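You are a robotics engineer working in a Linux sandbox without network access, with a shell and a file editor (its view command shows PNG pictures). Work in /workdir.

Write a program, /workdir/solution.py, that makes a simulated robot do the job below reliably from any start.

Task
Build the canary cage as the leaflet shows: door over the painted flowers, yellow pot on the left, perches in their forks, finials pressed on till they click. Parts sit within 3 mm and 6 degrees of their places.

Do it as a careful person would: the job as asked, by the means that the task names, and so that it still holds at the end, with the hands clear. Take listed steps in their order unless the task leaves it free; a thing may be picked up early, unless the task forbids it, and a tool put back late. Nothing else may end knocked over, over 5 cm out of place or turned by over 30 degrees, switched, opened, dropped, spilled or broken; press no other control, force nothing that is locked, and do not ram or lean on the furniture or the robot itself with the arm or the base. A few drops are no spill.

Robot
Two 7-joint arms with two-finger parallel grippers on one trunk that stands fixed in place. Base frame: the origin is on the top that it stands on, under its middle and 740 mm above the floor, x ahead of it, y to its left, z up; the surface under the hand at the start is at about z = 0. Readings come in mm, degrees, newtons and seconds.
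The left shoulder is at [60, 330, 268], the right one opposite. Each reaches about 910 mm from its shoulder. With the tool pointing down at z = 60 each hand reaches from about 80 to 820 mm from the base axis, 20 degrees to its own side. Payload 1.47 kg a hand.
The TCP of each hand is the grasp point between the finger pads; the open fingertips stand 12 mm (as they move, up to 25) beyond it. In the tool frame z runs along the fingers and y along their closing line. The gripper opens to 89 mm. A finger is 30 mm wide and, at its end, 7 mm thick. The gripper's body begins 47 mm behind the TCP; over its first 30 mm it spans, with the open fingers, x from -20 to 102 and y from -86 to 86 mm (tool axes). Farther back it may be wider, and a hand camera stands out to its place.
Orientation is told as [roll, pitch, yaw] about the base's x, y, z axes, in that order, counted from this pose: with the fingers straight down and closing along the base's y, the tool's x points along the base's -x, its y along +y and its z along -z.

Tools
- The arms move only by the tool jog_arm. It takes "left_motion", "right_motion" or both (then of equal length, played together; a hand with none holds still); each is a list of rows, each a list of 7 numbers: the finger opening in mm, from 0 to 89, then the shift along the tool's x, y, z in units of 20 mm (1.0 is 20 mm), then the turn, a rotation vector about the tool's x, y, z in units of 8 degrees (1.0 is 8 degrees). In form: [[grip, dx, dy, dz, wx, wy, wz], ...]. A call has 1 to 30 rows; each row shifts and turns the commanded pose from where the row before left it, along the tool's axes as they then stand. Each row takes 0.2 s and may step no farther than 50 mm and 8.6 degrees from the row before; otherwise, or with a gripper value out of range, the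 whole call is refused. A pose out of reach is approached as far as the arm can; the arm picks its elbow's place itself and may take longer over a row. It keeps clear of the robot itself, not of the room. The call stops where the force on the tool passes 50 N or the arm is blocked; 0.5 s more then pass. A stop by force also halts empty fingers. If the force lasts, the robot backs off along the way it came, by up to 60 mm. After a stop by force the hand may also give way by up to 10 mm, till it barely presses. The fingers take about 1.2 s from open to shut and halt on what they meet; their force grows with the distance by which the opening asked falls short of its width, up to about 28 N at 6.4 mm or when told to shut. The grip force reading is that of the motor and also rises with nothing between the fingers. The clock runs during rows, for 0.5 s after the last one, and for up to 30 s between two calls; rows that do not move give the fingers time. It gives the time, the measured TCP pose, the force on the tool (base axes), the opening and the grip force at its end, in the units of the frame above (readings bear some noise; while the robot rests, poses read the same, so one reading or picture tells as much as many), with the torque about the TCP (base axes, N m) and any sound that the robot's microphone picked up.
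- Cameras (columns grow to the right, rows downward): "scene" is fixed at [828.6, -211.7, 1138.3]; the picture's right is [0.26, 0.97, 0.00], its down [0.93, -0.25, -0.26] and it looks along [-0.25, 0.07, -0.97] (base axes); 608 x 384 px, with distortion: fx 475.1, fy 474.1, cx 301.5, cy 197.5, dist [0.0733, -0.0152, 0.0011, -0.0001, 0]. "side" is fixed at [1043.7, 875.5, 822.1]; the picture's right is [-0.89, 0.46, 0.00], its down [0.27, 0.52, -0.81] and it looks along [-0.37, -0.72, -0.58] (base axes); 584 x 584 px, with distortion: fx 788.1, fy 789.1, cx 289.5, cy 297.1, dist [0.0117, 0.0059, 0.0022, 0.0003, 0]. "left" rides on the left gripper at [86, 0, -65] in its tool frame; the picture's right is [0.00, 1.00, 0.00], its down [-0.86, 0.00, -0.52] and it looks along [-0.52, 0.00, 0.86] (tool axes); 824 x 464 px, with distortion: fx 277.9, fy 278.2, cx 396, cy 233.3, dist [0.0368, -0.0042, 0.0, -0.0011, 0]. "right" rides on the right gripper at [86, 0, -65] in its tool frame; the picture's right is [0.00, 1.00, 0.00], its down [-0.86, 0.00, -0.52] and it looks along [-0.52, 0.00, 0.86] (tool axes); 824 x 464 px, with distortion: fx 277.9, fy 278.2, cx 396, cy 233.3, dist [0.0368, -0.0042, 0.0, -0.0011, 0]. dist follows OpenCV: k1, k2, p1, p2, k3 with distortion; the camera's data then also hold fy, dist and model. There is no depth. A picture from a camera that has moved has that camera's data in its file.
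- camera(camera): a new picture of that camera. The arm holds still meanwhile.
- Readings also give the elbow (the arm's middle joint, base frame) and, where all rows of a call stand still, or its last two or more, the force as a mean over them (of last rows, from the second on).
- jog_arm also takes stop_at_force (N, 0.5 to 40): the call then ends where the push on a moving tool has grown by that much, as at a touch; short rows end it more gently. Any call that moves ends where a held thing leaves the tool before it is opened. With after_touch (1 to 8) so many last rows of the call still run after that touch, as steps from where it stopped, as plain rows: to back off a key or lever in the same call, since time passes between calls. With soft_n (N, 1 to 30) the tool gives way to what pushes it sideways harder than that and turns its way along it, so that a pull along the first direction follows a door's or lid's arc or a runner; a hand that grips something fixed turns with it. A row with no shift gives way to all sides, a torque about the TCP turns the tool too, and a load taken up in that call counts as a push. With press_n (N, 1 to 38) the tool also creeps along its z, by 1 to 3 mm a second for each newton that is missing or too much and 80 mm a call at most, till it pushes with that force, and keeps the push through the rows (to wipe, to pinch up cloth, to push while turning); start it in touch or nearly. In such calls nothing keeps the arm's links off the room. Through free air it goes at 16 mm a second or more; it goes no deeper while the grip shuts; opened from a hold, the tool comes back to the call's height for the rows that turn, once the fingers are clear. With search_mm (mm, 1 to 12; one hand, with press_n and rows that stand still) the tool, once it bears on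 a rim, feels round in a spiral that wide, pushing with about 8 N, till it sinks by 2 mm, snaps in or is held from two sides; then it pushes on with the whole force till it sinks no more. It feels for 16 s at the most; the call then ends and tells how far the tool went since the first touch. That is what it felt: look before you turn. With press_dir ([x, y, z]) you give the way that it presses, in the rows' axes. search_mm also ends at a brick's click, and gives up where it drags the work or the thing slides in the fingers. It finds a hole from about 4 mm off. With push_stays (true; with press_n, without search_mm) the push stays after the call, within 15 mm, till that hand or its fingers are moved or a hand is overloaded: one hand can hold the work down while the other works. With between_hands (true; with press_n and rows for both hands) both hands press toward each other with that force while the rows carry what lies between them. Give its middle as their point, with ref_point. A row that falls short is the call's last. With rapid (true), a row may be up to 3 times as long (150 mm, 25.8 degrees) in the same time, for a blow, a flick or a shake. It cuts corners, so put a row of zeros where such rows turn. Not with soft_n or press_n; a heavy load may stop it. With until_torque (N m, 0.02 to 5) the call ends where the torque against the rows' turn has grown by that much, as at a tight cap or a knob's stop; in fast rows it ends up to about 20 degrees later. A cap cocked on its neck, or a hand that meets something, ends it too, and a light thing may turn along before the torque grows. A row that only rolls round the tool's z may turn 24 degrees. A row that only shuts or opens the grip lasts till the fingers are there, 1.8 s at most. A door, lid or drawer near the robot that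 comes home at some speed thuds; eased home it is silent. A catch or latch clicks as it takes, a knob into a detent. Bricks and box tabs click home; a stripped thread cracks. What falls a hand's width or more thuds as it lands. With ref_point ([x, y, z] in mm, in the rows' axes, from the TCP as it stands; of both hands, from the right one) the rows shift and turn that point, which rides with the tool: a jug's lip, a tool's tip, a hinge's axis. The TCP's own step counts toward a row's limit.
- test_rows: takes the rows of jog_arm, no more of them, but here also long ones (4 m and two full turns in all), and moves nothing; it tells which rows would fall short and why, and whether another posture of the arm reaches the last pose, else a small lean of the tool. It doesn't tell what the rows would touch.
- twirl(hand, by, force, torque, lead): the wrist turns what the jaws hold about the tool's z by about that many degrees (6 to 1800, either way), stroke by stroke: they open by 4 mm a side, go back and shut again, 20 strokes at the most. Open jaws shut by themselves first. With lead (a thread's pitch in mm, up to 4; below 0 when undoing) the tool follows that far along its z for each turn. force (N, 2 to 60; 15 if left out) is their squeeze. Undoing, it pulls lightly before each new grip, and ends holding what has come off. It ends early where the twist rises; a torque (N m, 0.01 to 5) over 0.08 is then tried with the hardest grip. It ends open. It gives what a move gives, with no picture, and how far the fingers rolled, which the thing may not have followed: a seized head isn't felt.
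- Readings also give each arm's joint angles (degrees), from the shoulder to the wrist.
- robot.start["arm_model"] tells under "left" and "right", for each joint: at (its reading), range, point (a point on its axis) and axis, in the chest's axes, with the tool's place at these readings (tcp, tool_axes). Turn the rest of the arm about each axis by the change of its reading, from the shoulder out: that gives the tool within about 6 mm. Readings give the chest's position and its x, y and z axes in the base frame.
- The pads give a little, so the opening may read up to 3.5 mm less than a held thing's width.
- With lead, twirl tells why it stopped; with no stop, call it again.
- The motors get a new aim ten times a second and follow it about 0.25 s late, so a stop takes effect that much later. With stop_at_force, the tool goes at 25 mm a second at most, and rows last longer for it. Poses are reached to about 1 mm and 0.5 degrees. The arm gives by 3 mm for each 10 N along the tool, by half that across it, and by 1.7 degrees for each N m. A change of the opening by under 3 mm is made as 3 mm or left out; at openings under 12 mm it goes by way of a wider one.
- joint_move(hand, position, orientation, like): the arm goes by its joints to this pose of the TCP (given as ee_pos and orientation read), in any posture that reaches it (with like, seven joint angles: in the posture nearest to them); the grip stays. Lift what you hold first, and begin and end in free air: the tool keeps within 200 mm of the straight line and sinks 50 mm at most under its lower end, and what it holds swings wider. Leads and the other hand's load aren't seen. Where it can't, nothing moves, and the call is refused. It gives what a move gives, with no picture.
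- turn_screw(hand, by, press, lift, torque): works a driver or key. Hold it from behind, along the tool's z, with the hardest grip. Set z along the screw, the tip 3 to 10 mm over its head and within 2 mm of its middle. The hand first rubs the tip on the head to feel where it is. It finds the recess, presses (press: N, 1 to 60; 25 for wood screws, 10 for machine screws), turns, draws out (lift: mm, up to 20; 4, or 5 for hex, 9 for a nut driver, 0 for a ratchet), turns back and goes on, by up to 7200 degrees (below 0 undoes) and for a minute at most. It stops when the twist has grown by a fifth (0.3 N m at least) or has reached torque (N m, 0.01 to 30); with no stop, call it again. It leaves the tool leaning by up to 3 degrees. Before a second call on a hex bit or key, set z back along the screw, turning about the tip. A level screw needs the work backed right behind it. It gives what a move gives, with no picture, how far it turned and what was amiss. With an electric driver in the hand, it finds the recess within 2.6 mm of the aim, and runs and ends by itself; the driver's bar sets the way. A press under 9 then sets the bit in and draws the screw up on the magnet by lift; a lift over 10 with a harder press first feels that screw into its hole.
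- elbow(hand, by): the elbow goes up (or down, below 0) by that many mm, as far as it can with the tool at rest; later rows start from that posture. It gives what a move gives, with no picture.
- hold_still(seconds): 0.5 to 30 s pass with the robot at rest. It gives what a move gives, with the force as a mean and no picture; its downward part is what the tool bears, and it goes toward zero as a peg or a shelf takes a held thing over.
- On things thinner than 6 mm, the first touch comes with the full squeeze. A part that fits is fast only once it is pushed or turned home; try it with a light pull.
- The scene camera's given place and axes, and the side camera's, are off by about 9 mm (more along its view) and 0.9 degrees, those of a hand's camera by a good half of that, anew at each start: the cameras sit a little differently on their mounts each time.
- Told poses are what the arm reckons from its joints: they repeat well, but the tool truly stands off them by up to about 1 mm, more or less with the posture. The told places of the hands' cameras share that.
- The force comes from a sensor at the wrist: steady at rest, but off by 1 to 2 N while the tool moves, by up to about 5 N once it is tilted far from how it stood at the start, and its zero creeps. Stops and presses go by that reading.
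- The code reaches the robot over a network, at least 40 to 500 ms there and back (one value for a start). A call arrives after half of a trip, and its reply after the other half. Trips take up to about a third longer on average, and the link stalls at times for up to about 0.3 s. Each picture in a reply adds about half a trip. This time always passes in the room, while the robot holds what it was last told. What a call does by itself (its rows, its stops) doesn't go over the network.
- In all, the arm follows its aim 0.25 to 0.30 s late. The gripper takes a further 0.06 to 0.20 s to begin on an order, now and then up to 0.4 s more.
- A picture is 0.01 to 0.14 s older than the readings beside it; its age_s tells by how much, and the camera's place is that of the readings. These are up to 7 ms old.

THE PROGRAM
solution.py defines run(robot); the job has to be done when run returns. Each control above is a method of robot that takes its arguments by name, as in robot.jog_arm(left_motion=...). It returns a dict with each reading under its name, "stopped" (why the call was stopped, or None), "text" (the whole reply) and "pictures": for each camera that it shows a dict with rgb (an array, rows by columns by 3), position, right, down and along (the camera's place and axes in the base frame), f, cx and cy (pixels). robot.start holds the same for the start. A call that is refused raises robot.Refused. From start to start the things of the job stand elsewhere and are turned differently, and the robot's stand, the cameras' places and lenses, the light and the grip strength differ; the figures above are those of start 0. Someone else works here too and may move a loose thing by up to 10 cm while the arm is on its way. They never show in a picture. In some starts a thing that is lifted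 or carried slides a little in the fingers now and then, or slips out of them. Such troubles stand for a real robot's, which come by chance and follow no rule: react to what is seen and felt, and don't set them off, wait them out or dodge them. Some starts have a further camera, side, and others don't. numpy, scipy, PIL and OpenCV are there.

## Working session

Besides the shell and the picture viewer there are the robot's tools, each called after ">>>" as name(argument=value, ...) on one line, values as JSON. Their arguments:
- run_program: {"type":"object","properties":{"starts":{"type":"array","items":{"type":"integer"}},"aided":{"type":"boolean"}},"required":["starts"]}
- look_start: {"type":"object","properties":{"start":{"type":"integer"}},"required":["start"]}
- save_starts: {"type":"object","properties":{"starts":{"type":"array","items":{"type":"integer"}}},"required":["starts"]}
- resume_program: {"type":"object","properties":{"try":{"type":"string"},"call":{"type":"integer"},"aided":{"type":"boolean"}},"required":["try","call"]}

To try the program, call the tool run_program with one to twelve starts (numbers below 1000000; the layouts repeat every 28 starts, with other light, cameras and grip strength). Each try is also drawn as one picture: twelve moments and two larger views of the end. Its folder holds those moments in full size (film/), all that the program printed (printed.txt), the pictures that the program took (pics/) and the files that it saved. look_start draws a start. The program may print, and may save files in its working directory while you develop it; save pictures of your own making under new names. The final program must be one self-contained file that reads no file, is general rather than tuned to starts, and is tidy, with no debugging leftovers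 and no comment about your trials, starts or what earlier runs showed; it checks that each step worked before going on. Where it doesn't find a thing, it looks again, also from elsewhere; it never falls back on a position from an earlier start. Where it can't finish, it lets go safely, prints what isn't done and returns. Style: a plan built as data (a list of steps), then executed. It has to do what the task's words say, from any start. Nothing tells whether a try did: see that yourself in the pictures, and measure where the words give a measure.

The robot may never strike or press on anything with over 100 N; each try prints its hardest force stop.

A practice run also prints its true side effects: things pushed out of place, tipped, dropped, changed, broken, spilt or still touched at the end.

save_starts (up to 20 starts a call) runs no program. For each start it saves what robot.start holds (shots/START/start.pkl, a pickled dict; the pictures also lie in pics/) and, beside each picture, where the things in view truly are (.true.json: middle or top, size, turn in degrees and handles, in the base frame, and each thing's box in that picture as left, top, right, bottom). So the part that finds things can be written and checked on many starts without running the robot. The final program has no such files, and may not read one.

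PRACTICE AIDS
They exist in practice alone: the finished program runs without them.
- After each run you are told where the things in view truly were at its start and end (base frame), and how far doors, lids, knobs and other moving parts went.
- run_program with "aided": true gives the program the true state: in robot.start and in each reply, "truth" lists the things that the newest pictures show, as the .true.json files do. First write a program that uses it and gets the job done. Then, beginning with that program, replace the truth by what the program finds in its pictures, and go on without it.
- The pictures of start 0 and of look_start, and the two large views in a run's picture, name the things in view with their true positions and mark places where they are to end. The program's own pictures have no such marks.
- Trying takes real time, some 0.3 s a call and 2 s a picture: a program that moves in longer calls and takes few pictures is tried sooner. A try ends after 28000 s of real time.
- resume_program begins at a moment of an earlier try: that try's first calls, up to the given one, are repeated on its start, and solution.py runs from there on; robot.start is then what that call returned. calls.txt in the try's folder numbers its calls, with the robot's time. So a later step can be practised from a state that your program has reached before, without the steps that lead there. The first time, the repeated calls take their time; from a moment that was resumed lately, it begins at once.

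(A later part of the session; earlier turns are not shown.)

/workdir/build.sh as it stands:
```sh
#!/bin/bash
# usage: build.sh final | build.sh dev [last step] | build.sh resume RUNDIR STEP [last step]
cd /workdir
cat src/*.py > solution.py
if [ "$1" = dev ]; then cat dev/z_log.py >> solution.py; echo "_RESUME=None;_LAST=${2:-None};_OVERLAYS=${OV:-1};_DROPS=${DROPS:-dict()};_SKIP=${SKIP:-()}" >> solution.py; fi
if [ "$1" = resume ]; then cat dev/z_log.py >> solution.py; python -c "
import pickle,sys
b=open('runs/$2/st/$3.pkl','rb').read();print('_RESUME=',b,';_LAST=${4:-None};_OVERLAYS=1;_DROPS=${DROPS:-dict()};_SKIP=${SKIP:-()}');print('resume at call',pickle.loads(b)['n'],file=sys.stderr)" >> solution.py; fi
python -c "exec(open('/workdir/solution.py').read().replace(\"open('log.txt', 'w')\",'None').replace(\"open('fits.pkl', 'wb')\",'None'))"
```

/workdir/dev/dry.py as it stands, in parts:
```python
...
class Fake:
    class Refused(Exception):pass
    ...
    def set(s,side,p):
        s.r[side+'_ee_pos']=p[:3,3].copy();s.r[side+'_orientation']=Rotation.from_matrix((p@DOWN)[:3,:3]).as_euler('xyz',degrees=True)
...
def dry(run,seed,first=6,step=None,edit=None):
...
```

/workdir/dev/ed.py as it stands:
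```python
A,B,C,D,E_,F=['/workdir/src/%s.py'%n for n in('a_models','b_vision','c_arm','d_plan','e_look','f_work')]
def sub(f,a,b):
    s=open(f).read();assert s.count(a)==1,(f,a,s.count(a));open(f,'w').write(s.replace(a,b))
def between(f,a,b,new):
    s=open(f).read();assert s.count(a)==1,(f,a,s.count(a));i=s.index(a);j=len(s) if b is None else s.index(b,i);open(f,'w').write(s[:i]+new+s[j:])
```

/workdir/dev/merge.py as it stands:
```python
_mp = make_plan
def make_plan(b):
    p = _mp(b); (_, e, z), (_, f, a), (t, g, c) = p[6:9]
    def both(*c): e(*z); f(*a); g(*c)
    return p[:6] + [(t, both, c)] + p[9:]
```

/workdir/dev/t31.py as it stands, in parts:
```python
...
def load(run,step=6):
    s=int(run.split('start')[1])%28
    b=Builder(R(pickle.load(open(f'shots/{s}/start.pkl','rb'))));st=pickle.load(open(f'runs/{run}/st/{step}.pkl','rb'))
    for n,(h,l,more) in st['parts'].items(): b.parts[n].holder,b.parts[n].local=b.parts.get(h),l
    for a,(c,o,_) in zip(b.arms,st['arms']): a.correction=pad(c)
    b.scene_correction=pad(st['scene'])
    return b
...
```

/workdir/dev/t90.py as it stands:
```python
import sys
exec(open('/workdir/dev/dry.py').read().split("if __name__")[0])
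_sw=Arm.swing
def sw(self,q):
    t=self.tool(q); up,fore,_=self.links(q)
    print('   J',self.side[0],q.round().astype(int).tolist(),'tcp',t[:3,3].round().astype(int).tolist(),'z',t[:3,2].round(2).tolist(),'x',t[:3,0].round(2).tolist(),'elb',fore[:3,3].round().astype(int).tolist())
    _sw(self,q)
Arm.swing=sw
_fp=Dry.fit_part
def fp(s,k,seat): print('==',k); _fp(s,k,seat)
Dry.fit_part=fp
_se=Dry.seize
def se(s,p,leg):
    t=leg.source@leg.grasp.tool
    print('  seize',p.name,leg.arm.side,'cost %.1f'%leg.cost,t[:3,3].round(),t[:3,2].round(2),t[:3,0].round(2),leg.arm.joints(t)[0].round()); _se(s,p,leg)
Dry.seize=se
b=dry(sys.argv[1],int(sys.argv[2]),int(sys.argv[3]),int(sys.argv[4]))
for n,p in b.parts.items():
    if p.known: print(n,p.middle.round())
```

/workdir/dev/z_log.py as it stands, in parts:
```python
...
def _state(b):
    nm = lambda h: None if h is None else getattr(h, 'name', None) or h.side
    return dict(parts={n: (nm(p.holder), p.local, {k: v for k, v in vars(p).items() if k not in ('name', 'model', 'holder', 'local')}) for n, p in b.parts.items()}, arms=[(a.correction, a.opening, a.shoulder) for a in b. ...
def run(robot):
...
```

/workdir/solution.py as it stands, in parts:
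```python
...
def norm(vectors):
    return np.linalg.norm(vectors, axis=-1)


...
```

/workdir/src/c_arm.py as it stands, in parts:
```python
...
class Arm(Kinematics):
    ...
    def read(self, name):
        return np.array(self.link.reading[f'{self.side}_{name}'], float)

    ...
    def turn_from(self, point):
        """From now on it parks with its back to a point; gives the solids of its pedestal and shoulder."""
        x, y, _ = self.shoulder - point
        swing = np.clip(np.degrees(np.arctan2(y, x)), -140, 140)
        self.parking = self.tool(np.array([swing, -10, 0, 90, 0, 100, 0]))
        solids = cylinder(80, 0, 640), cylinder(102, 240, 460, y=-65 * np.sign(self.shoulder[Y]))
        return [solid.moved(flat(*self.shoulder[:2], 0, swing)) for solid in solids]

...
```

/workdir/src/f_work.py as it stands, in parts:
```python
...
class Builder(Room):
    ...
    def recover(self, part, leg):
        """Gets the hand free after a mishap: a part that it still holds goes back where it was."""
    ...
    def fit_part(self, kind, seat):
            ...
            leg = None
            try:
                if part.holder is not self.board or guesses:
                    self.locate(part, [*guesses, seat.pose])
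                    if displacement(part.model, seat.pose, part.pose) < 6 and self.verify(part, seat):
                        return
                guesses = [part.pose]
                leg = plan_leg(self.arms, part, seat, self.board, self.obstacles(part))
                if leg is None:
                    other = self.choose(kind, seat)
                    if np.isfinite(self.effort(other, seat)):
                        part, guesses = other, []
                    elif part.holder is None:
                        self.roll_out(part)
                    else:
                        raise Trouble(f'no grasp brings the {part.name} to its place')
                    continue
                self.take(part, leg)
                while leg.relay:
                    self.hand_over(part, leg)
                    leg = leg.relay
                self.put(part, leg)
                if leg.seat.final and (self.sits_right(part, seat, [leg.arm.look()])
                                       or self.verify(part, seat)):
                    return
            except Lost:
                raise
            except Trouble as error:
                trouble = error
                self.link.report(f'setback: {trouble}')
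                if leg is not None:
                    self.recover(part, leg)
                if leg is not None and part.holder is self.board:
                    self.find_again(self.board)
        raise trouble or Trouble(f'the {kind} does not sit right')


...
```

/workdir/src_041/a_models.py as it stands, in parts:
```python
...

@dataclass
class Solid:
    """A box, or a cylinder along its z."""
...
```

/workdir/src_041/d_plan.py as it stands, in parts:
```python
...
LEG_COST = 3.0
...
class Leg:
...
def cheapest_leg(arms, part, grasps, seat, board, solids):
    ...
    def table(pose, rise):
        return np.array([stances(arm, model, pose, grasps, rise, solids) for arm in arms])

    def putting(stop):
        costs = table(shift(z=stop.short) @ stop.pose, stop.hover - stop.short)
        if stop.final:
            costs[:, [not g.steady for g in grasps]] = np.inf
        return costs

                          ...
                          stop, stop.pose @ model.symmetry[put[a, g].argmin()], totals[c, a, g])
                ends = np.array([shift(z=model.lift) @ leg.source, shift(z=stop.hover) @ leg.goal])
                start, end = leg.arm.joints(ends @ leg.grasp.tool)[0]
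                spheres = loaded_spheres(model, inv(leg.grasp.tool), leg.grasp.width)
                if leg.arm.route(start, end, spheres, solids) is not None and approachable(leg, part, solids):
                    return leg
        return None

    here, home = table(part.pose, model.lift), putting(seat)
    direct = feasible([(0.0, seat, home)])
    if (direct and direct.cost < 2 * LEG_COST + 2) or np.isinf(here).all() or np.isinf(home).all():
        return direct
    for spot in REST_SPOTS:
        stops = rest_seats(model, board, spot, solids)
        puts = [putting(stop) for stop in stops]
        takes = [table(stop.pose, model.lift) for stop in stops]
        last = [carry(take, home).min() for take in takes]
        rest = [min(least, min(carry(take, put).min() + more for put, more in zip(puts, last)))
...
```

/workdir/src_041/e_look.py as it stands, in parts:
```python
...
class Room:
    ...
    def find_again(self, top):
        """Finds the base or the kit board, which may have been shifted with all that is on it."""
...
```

```bash
cd /workdir && sed -i 's/cylinder(102, 240, 460, y=-65 \* np.sign/cylinder(96, 240, 460, y=-50 * np.sign/' src/c_arm.py && (for s in 0 2 4; do python dev/t90.py 040_start29 $s 7 15 2>&1 | grep -E "seize post|L1" | cut -c1-170; done > /tmp/a.txt & for s in 0 1 3; do python dev/t90.py 040_start57 $s 7 15 2>&1 | grep -E "seize post|L1" | cut -c1-170; done > /tmp/b.txt; wait); cat /tmp/a.txt /tmp/b.txt; python - <<'E'
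import json,numpy as np
j=json.load(open('/workdir/runs/041_start113/pics/008_scene.json'));j=j.get('camera',j) if isinstance(j.get('camera'),dict) else j
P,r,d,a=[np.array(j[k]) for k in('position','right','down','along')]
def ray(u,v): return a+r*(u/2.344-j['cx'])/j['f']+d*(v/2.344-j['cy'])/j['f']
for name,u,v,zs in(('foot',500,385,(0,)),('knob',422,360,(60,120,200)),('column',480,358,(60,120,200,268)),('col top',100,185,(700,800,900))):
    w=ray(u,v);print(name,[(P+w*(z-P[2])/w[2]).round().tolist() for z in zs])
E
```

```text
  seize post 4 right cost 3.7 [ 88. 190. 182.] [ 0.2  0.2 -1. ] [-0.7 -0.6 -0.3] [  91.    6.    0.  120.  -16.   45. -119.]
  seize post 1 right cost 3.9 [218. 297. 182.] [-0.2  0.2 -1. ] [ 0.6 -0.7 -0.3] [ 72.  31.   0.  85.  15.  57. 114.]
  seize post 3 left cost 8.2 [137. 223. 181.] [-0.3  0.4 -0.9] [ 0.6 -0.7 -0.5] [-52. -40.  -0. 158.  -1.  92.  -2.]
  seize post 3 left cost 3.0 [448. 199. 183.] [-0. -0. -1.] [ 1.  -0.1 -0. ] [-19.  -8.  -0. 134.  -0.  54. -14.]
  seize post 2 left cost 8.1 [179. 259. 181.] [-0.3  0.4 -0.9] [ 0.6 -0.7 -0.5] [-40. -39.  -0. 158.   5.  91.   9.]
  seize post 2 left cost 3.0 [448. 199. 183.] [-0. -0. -1.] [ 1.  -0.1 -0. ] [-19.  -8.  -0. 134.  -0.  54. -14.]
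040_start29 L1 0  13:l8,l 14:l8,l 211calls 25s
  seize post 3 left cost 5.2 [137. 224. 181.] [-0.3  0.4 -0.9] [ 0.6 -0.7 -0.5] [-52. -41.  -0. 159.  -1.  92.  -2.]
  seize post 4 right cost 3.7 [ 93. 191. 182.] [-0.2  0.2 -1. ] [ 0.6 -0.7 -0.3] [ 83.   6.   0. 121.  16.  44. 121.]
  seize post 1 right cost 4.5 [218. 298. 182.] [-0.2  0.2 -1. ] [ 0.6 -0.7 -0.3] [ 72.  31.   0.  85.  15.  57. 114.]
  seize post 2 left cost 8.1 [178. 260. 181.] [-0.3  0.4 -0.9] [ 0.6 -0.7 -0.5] [-39. -40.  -0. 158.   5.  91.   9.]
  seize post 2 left cost 3.0 [447. 200. 183.] [-0. -0. -1.] [ 1.  -0.1 -0. ] [-18.  -9.  -0. 134.  -0.  54. -14.]
040_start29 L1 2  14:l8,l 184calls 18s
  seize post 3 left cost 5.2 [136. 224. 181.] [-0.3  0.4 -0.9] [ 0.6 -0.7 -0.5] [-52. -41.  -0. 159.  -1.  92.  -2.]
  seize post 4 right cost 3.7 [ 92. 191. 182.] [-0.2  0.2 -1. ] [ 0.6 -0.7 -0.3] [ 83.   6.   0. 121.  16.  44. 122.]
  seize post 1 right cost 4.5 [218. 298. 182.] [-0.2  0.2 -1. ] [ 0.6 -0.7 -0.3] [ 72.  31.   0.  85.  15.  57. 114.]
  seize post 2 left cost 8.1 [178. 260. 181.] [-0.3  0.4 -0.9] [ 0.6 -0.7 -0.5] [-40. -40.  -0. 158.   5.  91.   9.]
  seize post 2 left cost 3.0 [447. 198. 183.] [-0. -0. -1.] [ 1.  -0.1 -0. ] [-19.  -8.  -0. 134.  -0.  54. -14.]
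040_start29 L1 4  14:l8,l 186calls 18s
  seize post 3 left cost 5.2 [136. 225. 180.] [-0.3  0.4 -0.9] [ 0.6 -0.7 -0.5] [-52. -41.  -0. 159.  -1.  92.  -2.]
  seize post 4 right cost 3.7 [ 92. 192. 181.] [-0.2  0.2 -1. ] [ 0.6 -0.7 -0.3] [ 83.   6.   0. 121.  16.  44. 122.]
  seize post 1 right cost 4.5 [217. 299. 181.] [-0.2  0.2 -1. ] [ 0.6 -0.7 -0.3] [ 72.  31.   0.  85.  15.  57. 114.]
  seize post 2 left cost 8.1 [178. 260. 179.] [-0.3  0.4 -0.9] [ 0.6 -0.7 -0.5] [-40. -40.  -0. 158.   5.  91.   9.]
  seize post 2 left cost 3.0 [362. 299. 181.] [-0.  0. -1.] [ 1.  -0.1 -0. ] [ -6. -30.  -0. 153.   0.  57.  -1.]
040_start57 L1 0  14:l8,l 192calls 17s
  seize post 3 left cost 5.2 [135. 225. 180.] [-0.3  0.4 -0.9] [ 0.6 -0.7 -0.5] [-52. -41.  -0. 159.  -1.  92.  -2.]
  seize post 4 right cost 3.7 [ 91. 192. 181.] [-0.2  0.2 -1. ] [ 0.6 -0.7 -0.3] [ 83.   6.   0. 121.  16.  44. 122.]
  seize post 1 right cost 4.8 [216. 300. 181.] [-0.2  0.2 -1. ] [ 0.6 -0.7 -0.3] [ 72.  31.   0.  85.  15.  57. 114.]
  seize post 2 left cost 8.1 [177. 261. 179.] [-0.3  0.4 -0.9] [ 0.6 -0.7 -0.5] [-39. -40.  -0. 159.   5.  91.   9.]
  seize post 2 left cost 3.0 [361. 300. 181.] [-0.  0. -1.] [ 1.  -0.1 -0. ] [ -6. -31.  -0. 153.   0.  58.  -1.]
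040_start57 L1 1  14:l8,l 192calls 18s
  seize post 3 left cost 5.2 [133. 225. 180.] [-0.3  0.4 -0.9] [ 0.6 -0.7 -0.5] [-52. -41.  -0. 159.  -1.  92.  -2.]
  seize post 4 right cost 3.7 [ 89. 192. 181.] [-0.2  0.2 -1. ] [ 0.6 -0.7 -0.3] [ 83.   6.   0. 121.  16.  44. 122.]
  seize post 1 left cost 6.3 [217. 296. 179.] [-0.3  0.4 -0.9] [-0.6  0.7  0.5] [ -28.  -37.   -0.  157.   10.   88. -162.]
  seize post 2 left cost 8.1 [175. 260. 179.] [-0.3  0.4 -0.9] [ 0.6 -0.7 -0.5] [-40. -40.  -0. 159.   5.  91.   9.]
  seize post 2 left cost 3.0 [359. 298. 181.] [-0.  0. -1.] [ 1.  -0.1 -0. ] [ -6. -31.  -0. 153.   0.  58.  -1.]
040_start57 L1 3  14:l8,l 194calls 17s
foot [[1.0, -5.0, 0.0]]
knob [[-99.0, 14.0, 60.0], [-77.0, 1.0, 120.0], [-47.0, -17.0, 200.0]]
column [[-15.0, 22.0, 60.0], [3.0, 8.0, 120.0], [27.0, -11.0, 200.0], [47.0, -27.0, 268.0]]
col top [[-83.0, -24.0, 700.0], [-3.0, -68.0, 800.0], [78.0, -112.0, 900.0]]
```

```bash
cd /workdir && grep -n "class Part" -A22 src/a_models.py; grep -n "in grasps\b\|grasp in\|\.index(\|== grasp\|is grasp" src/*.py | grep -v "for "; cat runs/039*/printed.txt runs/041*/printed.txt | grep -c "clear way\|reach that far"; python - <<'E'
exec(open('dev/ed.py').read())
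sub(A,"@dataclass\nclass Grasp:","@dataclass(eq=False)\nclass Grasp:")
sub(D,"""    here, home = table(part.pose, model.lift), putting(seat)
""","""    shunned = 2 * LEG_COST * np.array([[[(arm, g) in part.balked] for g in grasps] for arm in arms])
    here, home = table(part.pose, model.lift) + shunned, putting(seat)
""")
sub(F,"""                if leg is not None:
                    self.recover(part, leg)
                if leg is not None and part.holder is self.board:
                    self.find_again(self.board)
""","""                if leg is None:
                    continue
                if isinstance(trouble, NoWay):
                    part.balked.add((leg.arm, leg.grasp))
                self.recover(part, leg)
                if part.holder is self.board:
                    self.find_again(self.board)
""")
E
```

```text
601:class Part:
602-    """One thing in the room.  It rides on its holder: another part, an arm or nothing."""
603-
604-    def __init__(self, name, model):
605-        self.name, self.model = name, model
606-        self.holder = self.local = None
607-        self.trace = None       # once it is lost: the pose that it last had
608-
609-    @property
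610-    def known(self):
611-        return self.local is not None
612-
613-    @property
614-    def pose(self):
615-        return self.local if self.holder is None else self.holder.pose @ self.local
616-
617-    @pose.setter
618-    def pose(self, pose):
619-        self.local = pose if self.holder is None else inv(self.holder.pose) @ pose
620-
621-    def put(self, pose, holder=None):
622-        self.holder = holder
623-        self.pose = pose
0
```

```bash
cd /workdir && python - <<'E'
exec(open('dev/ed.py').read())
sub(A,"""        self.trace = None       # once it is lost: the pose that it last had
""","""        self.trace = None       # once it is lost: the pose that it last had
        self.balked = set()     # pairs of an arm and a grasp for which the robot found no way
""")
E
cat > dev/t92.py <<'E'
import sys
src=open('/workdir/dev/t90.py').read().split("b=dry(")[0]
exec(src)
_jm=Fake.joint_move
def jm(s,hand,position,orientation,like):
    if hand=='left' and norm(np.array(position)-(154,204,227))<15 or hand=='right' and norm(np.array(position)-(101,181,234))<15: print('  seize post REFUSED',hand);raise s.Refused('no way')
    return _jm(s,hand,position,orientation,like)
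Fake.joint_move=jm
dry('040_start57',0,7,15)
E
(python dev/t92.py 2>&1 | grep -E "seize post|L1|Error|Trace" | cut -c1-170 > /tmp/a.txt & python dev/dry.py 0 040_start57 > /tmp/b.txt 2>&1; wait); cat /tmp/a.txt /tmp/b.txt; SKIP='(7,8,9)' ./build.sh resume 040_start57 7; tail -c 100 solution.py
```

```text
  seize post 3 left cost 5.2 [136. 225. 180.] [-0.3  0.4 -0.9] [ 0.6 -0.7 -0.5] [-52. -41.  -0. 159.  -1.  92.  -2.]
  seize post REFUSED left
  seize post 3 right cost 8.4 [136. 225. 180.] [-0.3  0.4 -0.9] [ 0.6 -0.7 -0.5] [ 76.  11.   0. 119.  40.  40.  96.]
  seize post 3 left cost 3.1 [362. 299. 181.] [-0.  0. -1.] [ 0.7 -0.8 -0. ] [ -6. -30.  -0. 153.   0.  57.  44.]
  seize post 4 right cost 3.7 [ 92. 192. 181.] [-0.2  0.2 -1. ] [ 0.6 -0.7 -0.3] [ 83.   6.   0. 121.  16.  44. 122.]
  seize post REFUSED right
  seize post 4 right cost 5.2 [ 83. 190. 180.] [ 0.4  0.3 -0.9] [-0.7 -0.6 -0.5] [ 94.   3.   0. 128. -41.  37. -96.]
  seize post 1 right cost 4.5 [217. 299. 181.] [-0.2  0.2 -1. ] [ 0.6 -0.7 -0.3] [ 72.  31.   0.  85.  15.  57. 114.]
  seize post 2 left cost 8.1 [178. 260. 179.] [-0.3  0.4 -0.9] [ 0.6 -0.7 -0.5] [-40. -40.  -0. 158.   5.  91.   9.]
  seize post 2 left cost 3.0 [362. 299. 181.] [-0.  0. -1.] [ 1.  -0.1 -0. ] [ -6. -30.  -0. 153.   0.  57.  -1.]
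040_start57 L1 0  11:l,!call<move<swing<sw,r8,l 12:r,!call<move<swing<sw,r 14:l8,l 250calls 30s
Traceback (most recent call last):
  File "/workdir/dev/dry.py", line 109, in <module>
    for run in runs: dry(run,int(sys.argv[1]))
                     ~~~^^^^^^^^^^^^^^^^^^^^^^
  File "/workdir/dev/dry.py", line 79, in dry
    try: act(*args)
         ~~~^^^^^^^
  File "<string>", line 4, in both
  File "<string>", line 2473, in clear_leaflet
  File "<string>", line 1827, in scene
  File "<string>", line 1269, in picture
AttributeError: 'Fake' object has no attribute 'camera'
x94b\x8c\x01n\x94K\x9d\x8c\x05index\x94K\x07u.' ;_LAST=None;_OVERLAYS=1;_DROPS=dict();_SKIP=(7,8,9)
resume at call 157
```

```bash
cd /workdir && sed -i "s/'holder', 'local')})/'holder', 'local', 'balked')})/" dev/z_log.py && SKIP='(7,8,9)' ./build.sh resume 040_start57 7 && sed -i 's/_OVERLAYS=1;_DROPS/_OVERLAYS=0;_DROPS/' solution.py && tail -c 70 solution.py; tail -3 runs/040_start57/calls.txt
```

```text
index\x94K\x07u.' ;_LAST=None;_OVERLAYS=0;_DROPS=dict();_SKIP=(7,8,9)
194 402.6 s jog_arm
195 403.8 s hold_still
196 404.1 s camera
resume at call 157
```

>>> resume_program(try="040_start57", call=157, aided=true)

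```text
start 57: the program ran to its end; ended at 1931 s after 847 calls; force stops 0; side effects: none; picture: runs/044_start57/film.png
truly, at the start (base frame, mm): cage base middle [475.0, -3.0, 17.0], turned -131.0 degrees; floor tray middle [726.0, -75.0, 23.0], turned 134.0 degrees; cage roof middle [671.0, -223.0, 65.0], turned 137.0 degrees; corner post middle [90.0, 193.0, 106.0], turned 131.0 degrees; corner post middle [132.0, 229.0, 106.0], turned 131.0 degrees; corner post middle [173.0, 265.0, 106.0], turned 131.0 degrees; corner post middle [215.0, 301.0, 106.0], turned 131.0 degrees; door panel middle [299.0, 164.0, 84.0], turned 131.0 degrees; back panel middle [266.0, 136.0, 84.0], turned -49.0 degrees; end panel middle [200.0, 126.0, 84.0], turned 131.0 degrees; end panel middle [164.0, 95.0, 84.0], turned 131.0 degrees; perch middle [360.0, 177.0, 28.0], turned 131.0 degrees; perch middle [393.0, 205.0, 28.0], turned 131.0 degrees; seed pot middle [289.0, 268.0, 29.0], turned 131.0 degrees; water pot middle [320.0, 343.0, 29.0], turned -136.0 degrees; finial middle [830.0, -150.0, 23.0], turned 117.0 degrees
truly, at the end (base frame, mm): cage base middle [475.0, -3.0, 17.0], turned -131.0 degrees; floor tray middle [726.0, -75.0, 23.0], turned 134.0 degrees; cage roof middle [475.0, -3.0, 226.0], turned -131.0 degrees; corner post middle [354.0, -37.0, 102.0], turned -41.0 degrees; corner post middle [491.0, 122.0, 102.0], turned -131.0 degrees; corner post middle [597.0, 31.0, 102.0], turned 139.0 degrees; corner post middle [460.0, -128.0, 102.0], turned 49.0 degrees; door panel middle [426.0, 40.0, 104.0], turned -131.0 degrees; back panel middle [523.0, -44.0, 104.0], turned 49.0 degrees; end panel middle [544.0, 76.0, 104.0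], turned 139.0 degrees; end panel middle [407.0, -83.0, 104.0], turned -40.0 degrees; perch middle [504.0, 31.0, 109.0], turned -40.0 degrees; perch middle [446.0, -36.0, 109.0], turned -41.0 degrees; seed pot middle [289.0, 268.0, 29.0], turned 130.0 degrees; water pot middle [320.0, 343.0, 29.0], turned -136.0 degrees; finial middle [460.0, -128.0, 197.0], turned -59.0 degrees
built 1004 calls 2402 s
```

```bash
cd /workdir && ./build.sh final; d=$(ls -d runs/044*); cat $d/printed.txt; grep -E "^==|!!|LEG" $d/log.txt | cut -c1-200
```

```text
built 1004 calls 2402 s
== 10 room made by the posts  call 157  real 0
== 11 post fitted  call 157  real 0
 LEG post 1 left final c5.2 at[ -7.5   0.  164.9] z[0.5, -0.0, -0.87] (214.2 301.9 14.5|130.6|[0.0, -0.0, 1.0])>(491.1 121.8 9.6|-130.7|[-0.0, 0.0, 1.0]) 0.2s
 LEG post 2 left final c5.2 at[ -7.5   0.  164.9] z[0.5, -0.0, -0.87] (172.4 266.1 14.6|130.6|[0.0, -0.0, 1.0])>(491.1 121.8 9.6|-130.7|[-0.0, 0.0, 1.0]) 0.2s
 LEG post 3 left final c5.2 at[ -7.5   0.  164.9] z[0.5, -0.0, -0.87] (130.6 230.4 14.6|130.6|[0.0, -0.0, 1.0])>(491.1 121.8 9.6|-130.7|[-0.0, 0.0, 1.0]) 0.2s
 LEG post 4 left final c5.2 at[ -7.5   0.  164.9] z[0.5, -0.0, -0.87] (88.9 194.6 14.6|130.6|[0.0, -0.0, 1.0])>(491.1 121.8 9.6|-130.7|[-0.0, 0.0, 1.0]) 1.0s
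 LEG post 3 left final c5.2 at[ -7.5   0.  164.9] z[0.5, -0.0, -0.87] (130.6 230.4 14.6|130.6|[0.0, -0.0, 1.0])>(491.1 121.8 9.6|-130.7|[-0.0, 0.0, 1.0]) 0.2s
== 12 post fitted  call 189  real 71
 LEG post 1 right final c4.0 at[ -3.9   0.  166.4] z[0.26, -0.0, -0.97] (214.2 301.9 14.5|130.6|[0.0, -0.0, 1.0])>(352.7 -35.2 10.8|-40.8|[0.0, 0.0, 1.0]) 0.3s
 LEG post 2 right final c5.3 at[ -7.5   0.  164.9] z[0.5, -0.0, -0.87] (172.4 266.1 14.6|130.6|[0.0, -0.0, 1.0])>(352.7 -35.2 10.8|-40.8|[0.0, 0.0, 1.0]) 0.2s
 LEG post 4 right final c3.7 at[ -3.9   0.  166.4] z[0.26, -0.0, -0.97] (88.9 194.6 14.6|130.6|[0.0, -0.0, 1.0])>(352.7 -35.2 10.8|-40.8|[0.0, 0.0, 1.0]) 0.6s
 LEG post 4 right final c3.7 at[ -3.9   0.  166.4] z[0.26, -0.0, -0.97] (88.9 194.6 14.6|130.6|[0.0, -0.0, 1.0])>(352.7 -35.2 10.8|-40.8|[0.0, 0.0, 1.0]) 0.6s
== 13 post fitted  call 226  real 158
 LEG post 1 right final c4.4 at[ -3.9   0.  166.4] z[0.26, -0.0, -0.97] (214.2 301.9 14.5|130.6|[0.0, -0.0, 1.0])>(458.6 -129.7 10.4|49.2|[-0.0, 0.0, 1.0]) 0.3s
 LEG post 2 left rest c8.2 at[ -7.5   0.  164.9] z[0.5, -0.0, -0.87] (172.4 266.1 14.6|130.6|[0.0, -0.0, 1.0])>(361.5 299.0 14.3|85.6|[0.0, -0.0, 1.0]) 1.1s
 LEG post 1 right final c4.4 at[ -3.9   0.  166.4] z[0.26, -0.0, -0.97] (214.2 301.9 14.5|130.6|[0.0, -0.0, 1.0])>(458.6 -129.7 10.4|49.2|[-0.0, 0.0, 1.0]) 0.3s
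== 14 post fitted  call 255  real 233
 LEG post 2 left rest c8.1 at[ -7.5   0.  164.9] z[0.5, -0.0, -0.87] (172.4 266.1 14.6|130.6|[0.0, -0.0, 1.0])>(361.5 299.0 14.3|175.6|[0.0, -0.0, 1.0]) 1.1s
 LEG post 2 left final c3.0 at[  0.   0. 167.] z[0.0, 0.0, -1.0] (360.8 298.6 13.1|175.1|[0.0, 0.0, 1.0])>(596.4 28.7 9.7|139.2|[-0.0, 0.0, 1.0]) 0.2s
== 15 back panel fitted  call 330  real 415
 LEG back panel right final c3.3 at[ 28.    0.  145.6] z[0.0, 0.0, -1.0] (258.6 131.6 14.8|-49.0|[0.01, 0.01, 1.0])>(527.2 -47.2 33.7|49.3|[0.0, -0.0, 1.0]) 0.5s
== 16 end panel fitted  call 383  real 544
 LEG end panel 1 left final c3.2 at[-28.    0.  145.6] z[0.0, 0.0, -1.0] (162.8 96.4 14.8|130.9|[-0.01, -0.01, 1.0])>(543.7 75.8 34.0|139.3|[-0.0, 0.0, 1.0]) 0.5s
 LEG end panel 2 left final c3.2 at[-28.    0.  145.6] z[0.0, 0.0, -1.0] (198.4 126.7 15.0|131.2|[0.0, 0.01, 1.0])>(543.7 75.8 34.0|139.3|[-0.0, 0.0, 1.0]) 0.5s
 LEG end panel 2 left final c3.2 at[-28.    0.  145.6] z[0.0, 0.0, -1.0] (198.4 126.7 15.0|131.2|[0.0, 0.01, 1.0])>(543.7 75.8 34.0|139.3|[-0.0, 0.0, 1.0]) 0.5s
== 17 end panel fitted  call 428  real 660
 LEG end panel 1 right final c3.1 at[  0.    0.  145.6] z[0.0, 0.0, -1.0] (162.8 96.4 14.8|-49.1|[-0.01, -0.01, 1.0])>(405.6 -81.4 33.7|139.3|[0.0, -0.0, 1.0]) 0.5s
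== 18 door panel fitted  call 477  real 788
 LEG door panel left final c3.2 at[-28.    0.  145.6] z[0.0, 0.0, -1.0] (301.4 168.2 14.9|130.9|[0.0, 0.01, 1.0])>(422.6 41.2 33.7|-130.8|[0.0, 0.0, 1.0]) 0.5s
== 19 perch fitted  call 525  real 916
 LEG perch 1 right final c3.8 at[17.9  0.   0. ] z[-1.0, 0.0, -0.0] (359.3 178.6 28.2|-15.3|[0.65, -0.76, -0.0])>(503.5 31.9 108.5|-129.7|[-0.76, 0.65, 0.0]) 0.3s
 LEG perch 2 right final c3.8 at[17.9  0.   0. ] z[-1.0, 0.0, -0.0] (392.0 206.6 28.2|-15.3|[0.65, -0.76, -0.0])>(503.5 31.9 108.5|-129.7|[-0.76, 0.65, 0.0]) 0.2s
 LEG perch 1 right final c3.8 at[17.9  0.   0. ] z[-1.0, 0.0, -0.0] (359.3 178.6 28.2|-15.3|[0.65, -0.76, -0.0])>(503.5 31.9 108.5|-129.7|[-0.76, 0.65, 0.0]) 0.2s
== 20 perch fitted  call 562  real 990
 LEG perch 2 right final c3.8 at[17.9  0.   0. ] z[-1.0, 0.0, -0.0] (392.0 206.6 28.2|-15.3|[0.65, -0.76, -0.0])>(446.9 -37.7 109.1|49.4|[-0.76, 0.65, 0.0]) 0.3s
== 21 roof fitted  call 591  real 1056
 LEG roof right final c3.0 at[ 0.   0.  81.8] z[0.0, 0.0, -1.0] (671.1 -225.0 14.1|-43.1|[-0.0, 0.0, 1.0])>(475.9 -4.4 174.8|49.3|[0.0, 0.0, 1.0]) 0.2s
== 22 finials found  call 627  real 1152
== 23 finial put on  call 669  real 1301
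 LEG finial 1 right rest c12.6 at[-20.3   0.    0.6] z[0.97, -0.0, 0.26] (790.0 -184.4 22.9|48.3|[0.66, 0.75, 0.0])>(361.5 299.0 23.3|164.7|[0.76, 0.65, -0.0]) 4.8s
 LEG finial 2 right rest c15.9 at[23.7 -0.   4.8] z[-0.87, 0.0, -0.5] (842.6 -143.6 17.9|93.5|[-0.81, -0.56, 0.17])>(361.5 299.0 23.3|-4.5|[-0.08, -1.0, -0.0]) 7.9s
 LEG finial 3 left final c7.4 at[-24.    0.   17.3] z[0.71, -0.0, -0.71] (248.5 23.5 22.2|83.3|[-0.12, -0.99, -0.01])>(490.8 121.5 183.6|-85.8|[0.0, 0.0, 1.0]) 1.6s
 LEG finial 4 right rest c14.1 at[ -6.  -19.2  14.5] z[0.0, 1.0, -0.0] (838.9 -176.6 22.8|-148.9|[0.52, -0.86, -0.0])>(361.5 299.0 23.3|-94.4|[1.0, -0.08, -0.0]) 8.2s
 LEG finial 3 left final c7.3 at[-24.    0.   17.3] z[0.71, -0.0, -0.71] (248.7 23.5 22.7|-97.2|[-0.11, -0.99, 0.0])>(490.8 121.5 183.6|-85.8|[0.0, 0.0, 1.0]) 1.4s
== 24 finial pressed home  call 706  real 1438
== 25 finial put on  call 713  real 1466
 LEG finial 1 right rest c12.7 at[20.3 -0.   0.6] z[-0.97, 0.0, 0.26] (790.0 -184.4 22.9|-131.7|[0.66, 0.75, 0.0])>(248.5 20.5 23.3|-15.3|[-0.08, -1.0, -0.0]) 6.0s
 LEG finial 2 right rest c15.1 at[23.5  3.1  4.8] z[-0.86, -0.11, -0.5] (842.6 -143.6 17.9|93.5|[-0.81, -0.56, 0.17])>(248.5 20.5 23.3|-15.3|[-1.0, 0.08, 0.0]) 8.8s
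 LEG finial 4 right rest c14.1 at[ -6.  -19.2  14.5] z[0.0, 1.0, -0.0] (838.9 -176.6 22.8|-148.9|[0.52, -0.86, -0.0])>(248.5 20.5 23.3|130.6|[-0.76, -0.65, 0.0]) 9.1s
 LEG finial 1 right rest c13.0 at[20.3 -0.   0.6] z[-0.97, 0.0, 0.26] (790.2 -184.4 22.0|-131.8|[0.67, 0.74, 0.02])>(248.5 20.5 23.3|-15.3|[-0.08, -1.0, -0.0]) 6.6s
 LEG finial 1 left final c7.3 at[-24.    0.   17.3] z[0.71, -0.0, -0.71] (249.6 23.2 22.8|-93.4|[-0.06, -1.0, 0.01])>(352.8 -36.7 185.1|4.3|[0.0, -0.0, 1.0]) 1.9s
== 26 finial pressed home  call 801  real 1750
== 27 finial put on  call 808  real 1781
 LEG finial 2 right rest c14.0 at[26.1 -0.   7.7] z[-0.87, 0.0, -0.5] (842.6 -143.6 17.9|93.5|[-0.81, -0.56, 0.17])>(248.5 20.5 23.3|-15.3|[-1.0, 0.08, 0.0]) 7.6s
 LEG finial 4 right rest c14.3 at[ -6.  -19.2  14.5] z[0.0, 1.0, -0.0] (838.9 -176.6 22.8|-148.9|[0.52, -0.86, -0.0])>(248.5 20.5 23.3|85.6|[-1.0, 0.08, 0.0]) 10.6s
 LEG finial 2 right rest c13.6 at[26.1 -0.   7.7] z[-0.87, 0.0, -0.5] (842.1 -142.5 18.8|99.0|[-0.79, -0.59, 0.14])>(248.5 20.5 23.3|-15.3|[-1.0, 0.08, 0.0]) 7.2s
 LEG finial 2 right final c7.4 at[-24.    0.   17.3] z[0.71, -0.0, -0.71] (248.8 22.1 22.6|-3.5|[-1.0, 0.07, -0.0])>(460.5 -127.0 184.3|94.4|[0.0, -0.0, 1.0]) 1.5s
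== 28 finial pressed home  call 903  real 2093
== 29 finial put on  call 910  real 2124
 LEG finial 4 right rest c14.9 at[ -6.  -19.2  14.5] z[0.0, 1.0, -0.0] (838.7 -176.0 21.9|-148.2|[0.52, -0.86, 0.02])>(248.5 20.5 23.3|130.6|[-0.76, -0.65, 0.0]) 8.8s
 LEG finial 4 left final c7.9 at[-20.5   0.   23.8] z[0.71, -0.0, -0.71] (250.2 21.2 22.7|-139.8|[-0.76, -0.65, 0.0])>(596.6 30.2 184.2|-85.9|[-0.0, 0.0, 1.0]) 1.0s
== 30 finial pressed home  call 991  real 2361
== 31 hands clear  call 999  real 2390
```

View /workdir/runs/044_start57/film.png

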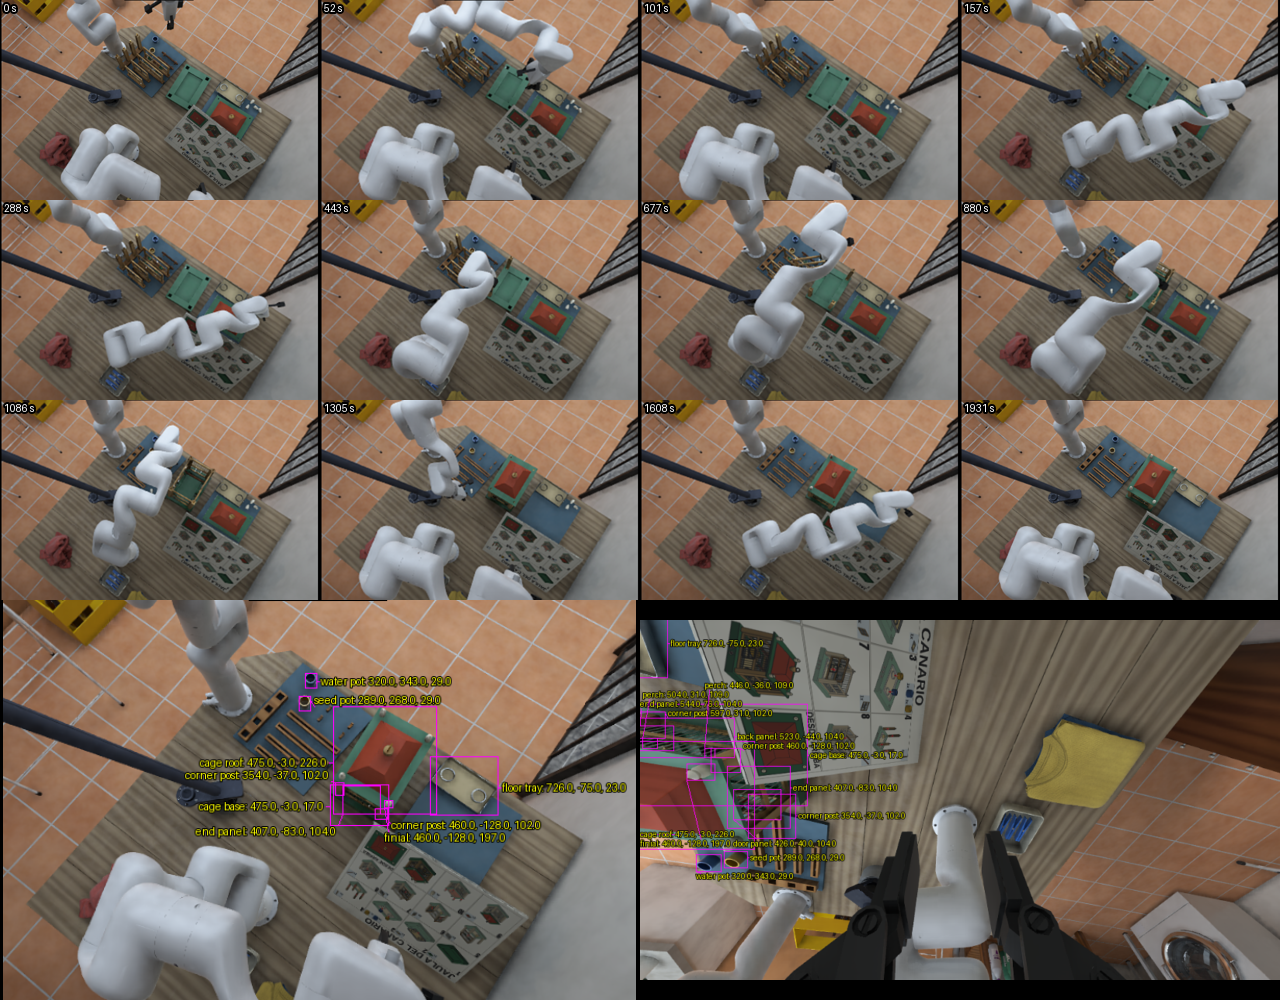

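```bash
cd /workdir; rm -rf src_044; cp -r src src_044; cp solution.py solution_044.py; diff solution.py solution_041.py | grep -c '^[<>]'; for d in runs/039* runs/041* runs/044*; do echo $d $(wc -l < $d/calls.txt) $(stat -c %y $d/solution.py | cut -c12-19) $(ls -tr $d/pics | sed -n '1p;12p;$p' | while read f; do stat -c %y $d/pics/$f | cut -c12-19; done) $(stat -c %y $d/calls.txt | cut -c12-19) $(tail -2 $d/printed.txt | head -1 | cut -c1-30); done
```

```text
35
runs/039_start114 879 03:22:51 00:00:00 00:00:00 00:00:00 00:00:00 1477 s hands clear
runs/039_start116 814 03:22:48 00:00:00 00:00:00 00:00:00 00:00:00 1332 s hands clear
runs/039_start121 958 03:22:51 00:00:00 00:00:00 00:00:00 00:00:00 1992 s hands clear
runs/039_start124 1211 03:22:51 00:00:00 00:00:00 00:00:00 00:00:00 2025 s hands clear
runs/039_start130 883 03:23:07 00:00:00 00:00:00 00:00:00 00:00:00 1574 s hands clear
runs/039_start133 975 03:23:06 00:00:00 00:00:00 00:00:00 00:00:00 2032 s hands clear
runs/041_start113 524 05:41:43 00:00:00 00:00:00 00:00:00 00:00:00 1112 s setback: the robot ref
runs/041_start115 807 05:41:43 00:00:00 00:00:00 00:00:00 00:00:00 1420 s hands clear
runs/041_start117 968 05:41:42 00:00:00 00:00:00 00:00:00 00:00:00 1714 s hands clear
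runs/041_start118 901 05:41:57 00:00:00 00:00:00 00:00:00 00:00:00 1506 s hands clear
runs/041_start122 1190 05:41:57 00:00:00 00:00:00 00:00:00 00:00:00 2144 s hands clear
runs/041_start127 966 05:41:43 00:00:00 00:00:00 00:00:00 00:00:00 1813 s hands clear
runs/044_start57 1004 08:29:58 00:00:00 00:00:00 00:00:00 00:00:00 built 1004 calls 2402 s
```

>>> run_program(starts=[140])

```text
start 140: the program ran to its end; ended at 1948 s after 1045 calls; force stops 0; side effects: none; picture: runs/045_start140/film.png
truly, at the start (base frame, mm): cage base middle [564.0, -171.0, 17.0], turned 5.0 degrees; floor tray middle [664.0, -442.0, 23.0], turned 96.0 degrees; cage roof middle [507.0, -560.0, 65.0], turned -91.0 degrees; corner post middle [428.0, 261.0, 106.0], turned 92.0 degrees; corner post middle [483.0, 263.0, 106.0], turned 92.0 degrees; corner post middle [538.0, 265.0, 106.0], turned 92.0 degrees; corner post middle [593.0, 268.0, 106.0], turned 92.0 degrees; door panel middle [575.0, 109.0, 84.0], turned 92.0 degrees; back panel middle [532.0, 107.0, 84.0], turned -88.0 degrees; end panel middle [473.0, 139.0, 84.0], turned 92.0 degrees; end panel middle [425.0, 137.0, 84.0], turned 92.0 degrees; perch middle [631.0, 81.0, 28.0], turned 92.0 degrees; perch middle [674.0, 83.0, 28.0], turned 92.0 degrees; seed pot middle [723.0, 108.0, 29.0], turned -99.0 degrees; water pot middle [773.0, 227.0, 18.0], turned -89.0 degrees; finial middle [732.0, -565.0, 23.0], turned -138.0 degrees
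truly, at the end (base frame, mm): cage base middle [564.0, -171.0, 17.0], turned 5.0 degrees; floor tray middle [565.0, -171.0, 33.0], turned -176.0 degrees; cage roof middle [564.0, -170.0, 226.0], turned 5.0 degrees; corner post middle [675.0, -232.0, 102.0], turned 94.0 degrees; corner post middle [663.0, -93.0, 102.0], turned -175.0 degrees; corner post middle [454.0, -109.0, 102.0], turned -86.0 degrees; corner post middle [465.0, -249.0, 102.0], turned 5.0 degrees; door panel middle [570.0, -236.0, 104.0], turned 5.0 degrees; back panel middle [559.0, -108.0, 104.0], turned -176.0 degrees; end panel middle [669.0, -163.0, 104.0], turned 95.0 degrees; end panel middle [459.0, -179.0, 104.0], turned 95.0 degrees; perch middle [519.0, -173.0, 109.0], turned 95.0 degrees; perch middle [610.0, -169.0, 109.0], turned 95.0 degrees; seed pot middle [510.0, -175.0, 43.0], turned -83.0 degrees; water pot middle [620.0, -168.0, 43.0], turned -51.0 degrees; finial middle [664.0, -93.0, 197.0], turned 70.0 degrees
  10 s  arms out of the view
  10 s  base and kit found
  96 s  cameras calibrated
 103 s  front of the base found
 116 s  kit board surveyed
 151 s  mat surveyed
 151 s  leaflet clear of the work
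 151 s  loose finials made safe
 151 s  base within reach
 240 s  tray fitted
 310 s  yellow pot fitted
 472 s  setback: the blue pot slipped out of the left hand
 558 s  blue pot fitted
 558 s  room made by the posts
 605 s  post fitted
 659 s  post fitted
 710 s  post fitted
 759 s  post fitted
 831 s  back panel fitted
 902 s  end panel fitted
 971 s  end panel fitted
1046 s  door panel fitted
1102 s  perch fitted
1171 s  perch fitted
1234 s  roof fitted
1244 s  finials found
1292 s  setback: the finial 1 slipped out of the right hand
1391 s  finial put on
1403 s  finial pressed home
1456 s  finial put on
1469 s  finial pressed home
1511 s  setback: the finial 4 is not where it was
1537 s  setback: the finial 4 is not where it was
1662 s  finial put on
1683 s  finial pressed home
1696 s  setback: no grasp brings the finial 1 to its place
1720 s  setback: no grasp brings the finial 1 to its place
1748 s  setback: no grasp brings the finial 1 to its place
1775 s  setback: no grasp brings the finial 1 to its place
1803 s  setback: no grasp brings the finial 1 to its place
1830 s  setback: no grasp brings the finial 1 to its place
1853 s  setback: no grasp brings the finial 1 to its place
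1877 s  setback: no grasp brings the finial 1 to its place
1905 s  setback: no grasp brings the finial 1 to its place
1929 s  setback: no grasp brings the finial 1 to its place
Stopped: no grasp brings the finial 1 to its place.  Not done: finial put on, finial pressed home, hands clear
```

```bash
cd /workdir; cmp solution.py solution_044.py && cmp solution.py runs/045_start140/solution.py && echo same; cat runs/045_start140/printed.txt
```

```text
same
  10 s  arms out of the view
  10 s  base and kit found
  96 s  cameras calibrated
 103 s  front of the base found
 116 s  kit board surveyed
 151 s  mat surveyed
 151 s  leaflet clear of the work
 151 s  loose finials made safe
 151 s  base within reach
 240 s  tray fitted
 310 s  yellow pot fitted
 472 s  setback: the blue pot slipped out of the left hand
 558 s  blue pot fitted
 558 s  room made by the posts
 605 s  post fitted
 659 s  post fitted
 710 s  post fitted
 759 s  post fitted
 831 s  back panel fitted
 902 s  end panel fitted
 971 s  end panel fitted
1046 s  door panel fitted
1102 s  perch fitted
1171 s  perch fitted
1234 s  roof fitted
1244 s  finials found
1292 s  setback: the finial 1 slipped out of the right hand
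1391 s  finial put on
1403 s  finial pressed home
1456 s  finial put on
1469 s  finial pressed home
1511 s  setback: the finial 4 is not where it was
1537 s  setback: the finial 4 is not where it was
1662 s  finial put on
1683 s  finial pressed home
1696 s  setback: no grasp brings the finial 1 to its place
1720 s  setback: no grasp brings the finial 1 to its place
1748 s  setback: no grasp brings the finial 1 to its place
1775 s  setback: no grasp brings the finial 1 to its place
1803 s  setback: no grasp brings the finial 1 to its place
1830 s  setback: no grasp brings the finial 1 to its place
1853 s  setback: no grasp brings the finial 1 to its place
1877 s  setback: no grasp brings the finial 1 to its place
1905 s  setback: no grasp brings the finial 1 to its place
1929 s  setback: no grasp brings the finial 1 to its place
Stopped: no grasp brings the finial 1 to its place.  Not done: finial put on, finial pressed home, hands clear
```

```bash
cd /workdir; cmp solution.py runs/045_start140/solution.py && echo same; grep -nE "open\(|pickle|truth|import " solution.py; python dev/seq.py 045_start140 1244 1330 | cut -c1-200; python dev/seq.py 045_start140 1683 1725 | cut -c1-200; ls runs/045_start140/pics | sort -n | tail -8
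```

```text
same
8:import copy
9:import itertools
10:import re
11:from contextlib import contextmanager, suppress
12:from dataclasses import dataclass, field
13:from functools import cache, cached_property, reduce
15:import cv2
16:import numpy as np
17:from scipy.ndimage import gaussian_filter
18:from scipy.optimize import least_squares
19:from scipy.spatial.transform import Rotation
 
** 1244 s  finials found
 | #725 t1245 r ([615, -599, 216], [0.13, 0.22, -0.97])
 J20.7 | #728 t1267 r ([658, -512, 115], [-0.06, -0.33, -0.94])
 J1.8 | #731 t1270 r ([648, -566, 130], [0.13, 0.23, -0.97])
 4.2 J2.4 | #735 t1278 r ([649, -563, 97], [-0.0, 0.0, -1.0])
 1.1 2.7 1.7 | #740 t1285 r ([648, -564, 42], [-0.0, 0.0, -1.0])
 1.9 1.7 2.6 J1.5 
** 1292 s  setback: the finial 1 slipped out of the right hand
 1.5 1.7 J2.2 | #749 t1299 r ([658, -402, 307], [-0.0, -0.0, -1.0])
 J2.2 J2.0 | #753 t1305 r ([584, -445, 308], [0.0, 0.0, -1.0])
 J2.5 J2.4 J2.4 | #758 t1313 r ([584, -360, 307], [-0.0, 0.0, -1.0])
 J12.4 | #761 t1327 r ([668, -337, 77], [0.1, 0.57, -0.82])
 
** 1683 s  finial pressed home
 1.7 J1.7 2.2 | #966 t1690 r ([644, -315, 88], [0.18, 0.43, -0.88])
 J2.9 J2.7 
** 1696 s  setback: no grasp brings the finial 1 to its place
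 | #970 t1696 r ([668, -324, 142], [0.11, 0.4, -0.91])
 J12.5 J2.7 | #974 t1713 r ([643, -315, 89], [0.18, 0.43, -0.88])
 J2.9 J2.8 
** 1720 s  setback: no grasp brings the finial 1 to its place
 | #978 t1720 r ([667, -323, 142], [0.11, 0.41, -0.91])
1093_right.json
1093_right.png
1097_right.json
1097_right.png
1101_right.json
1101_right.png
1105_right.json
1105_right.png
```

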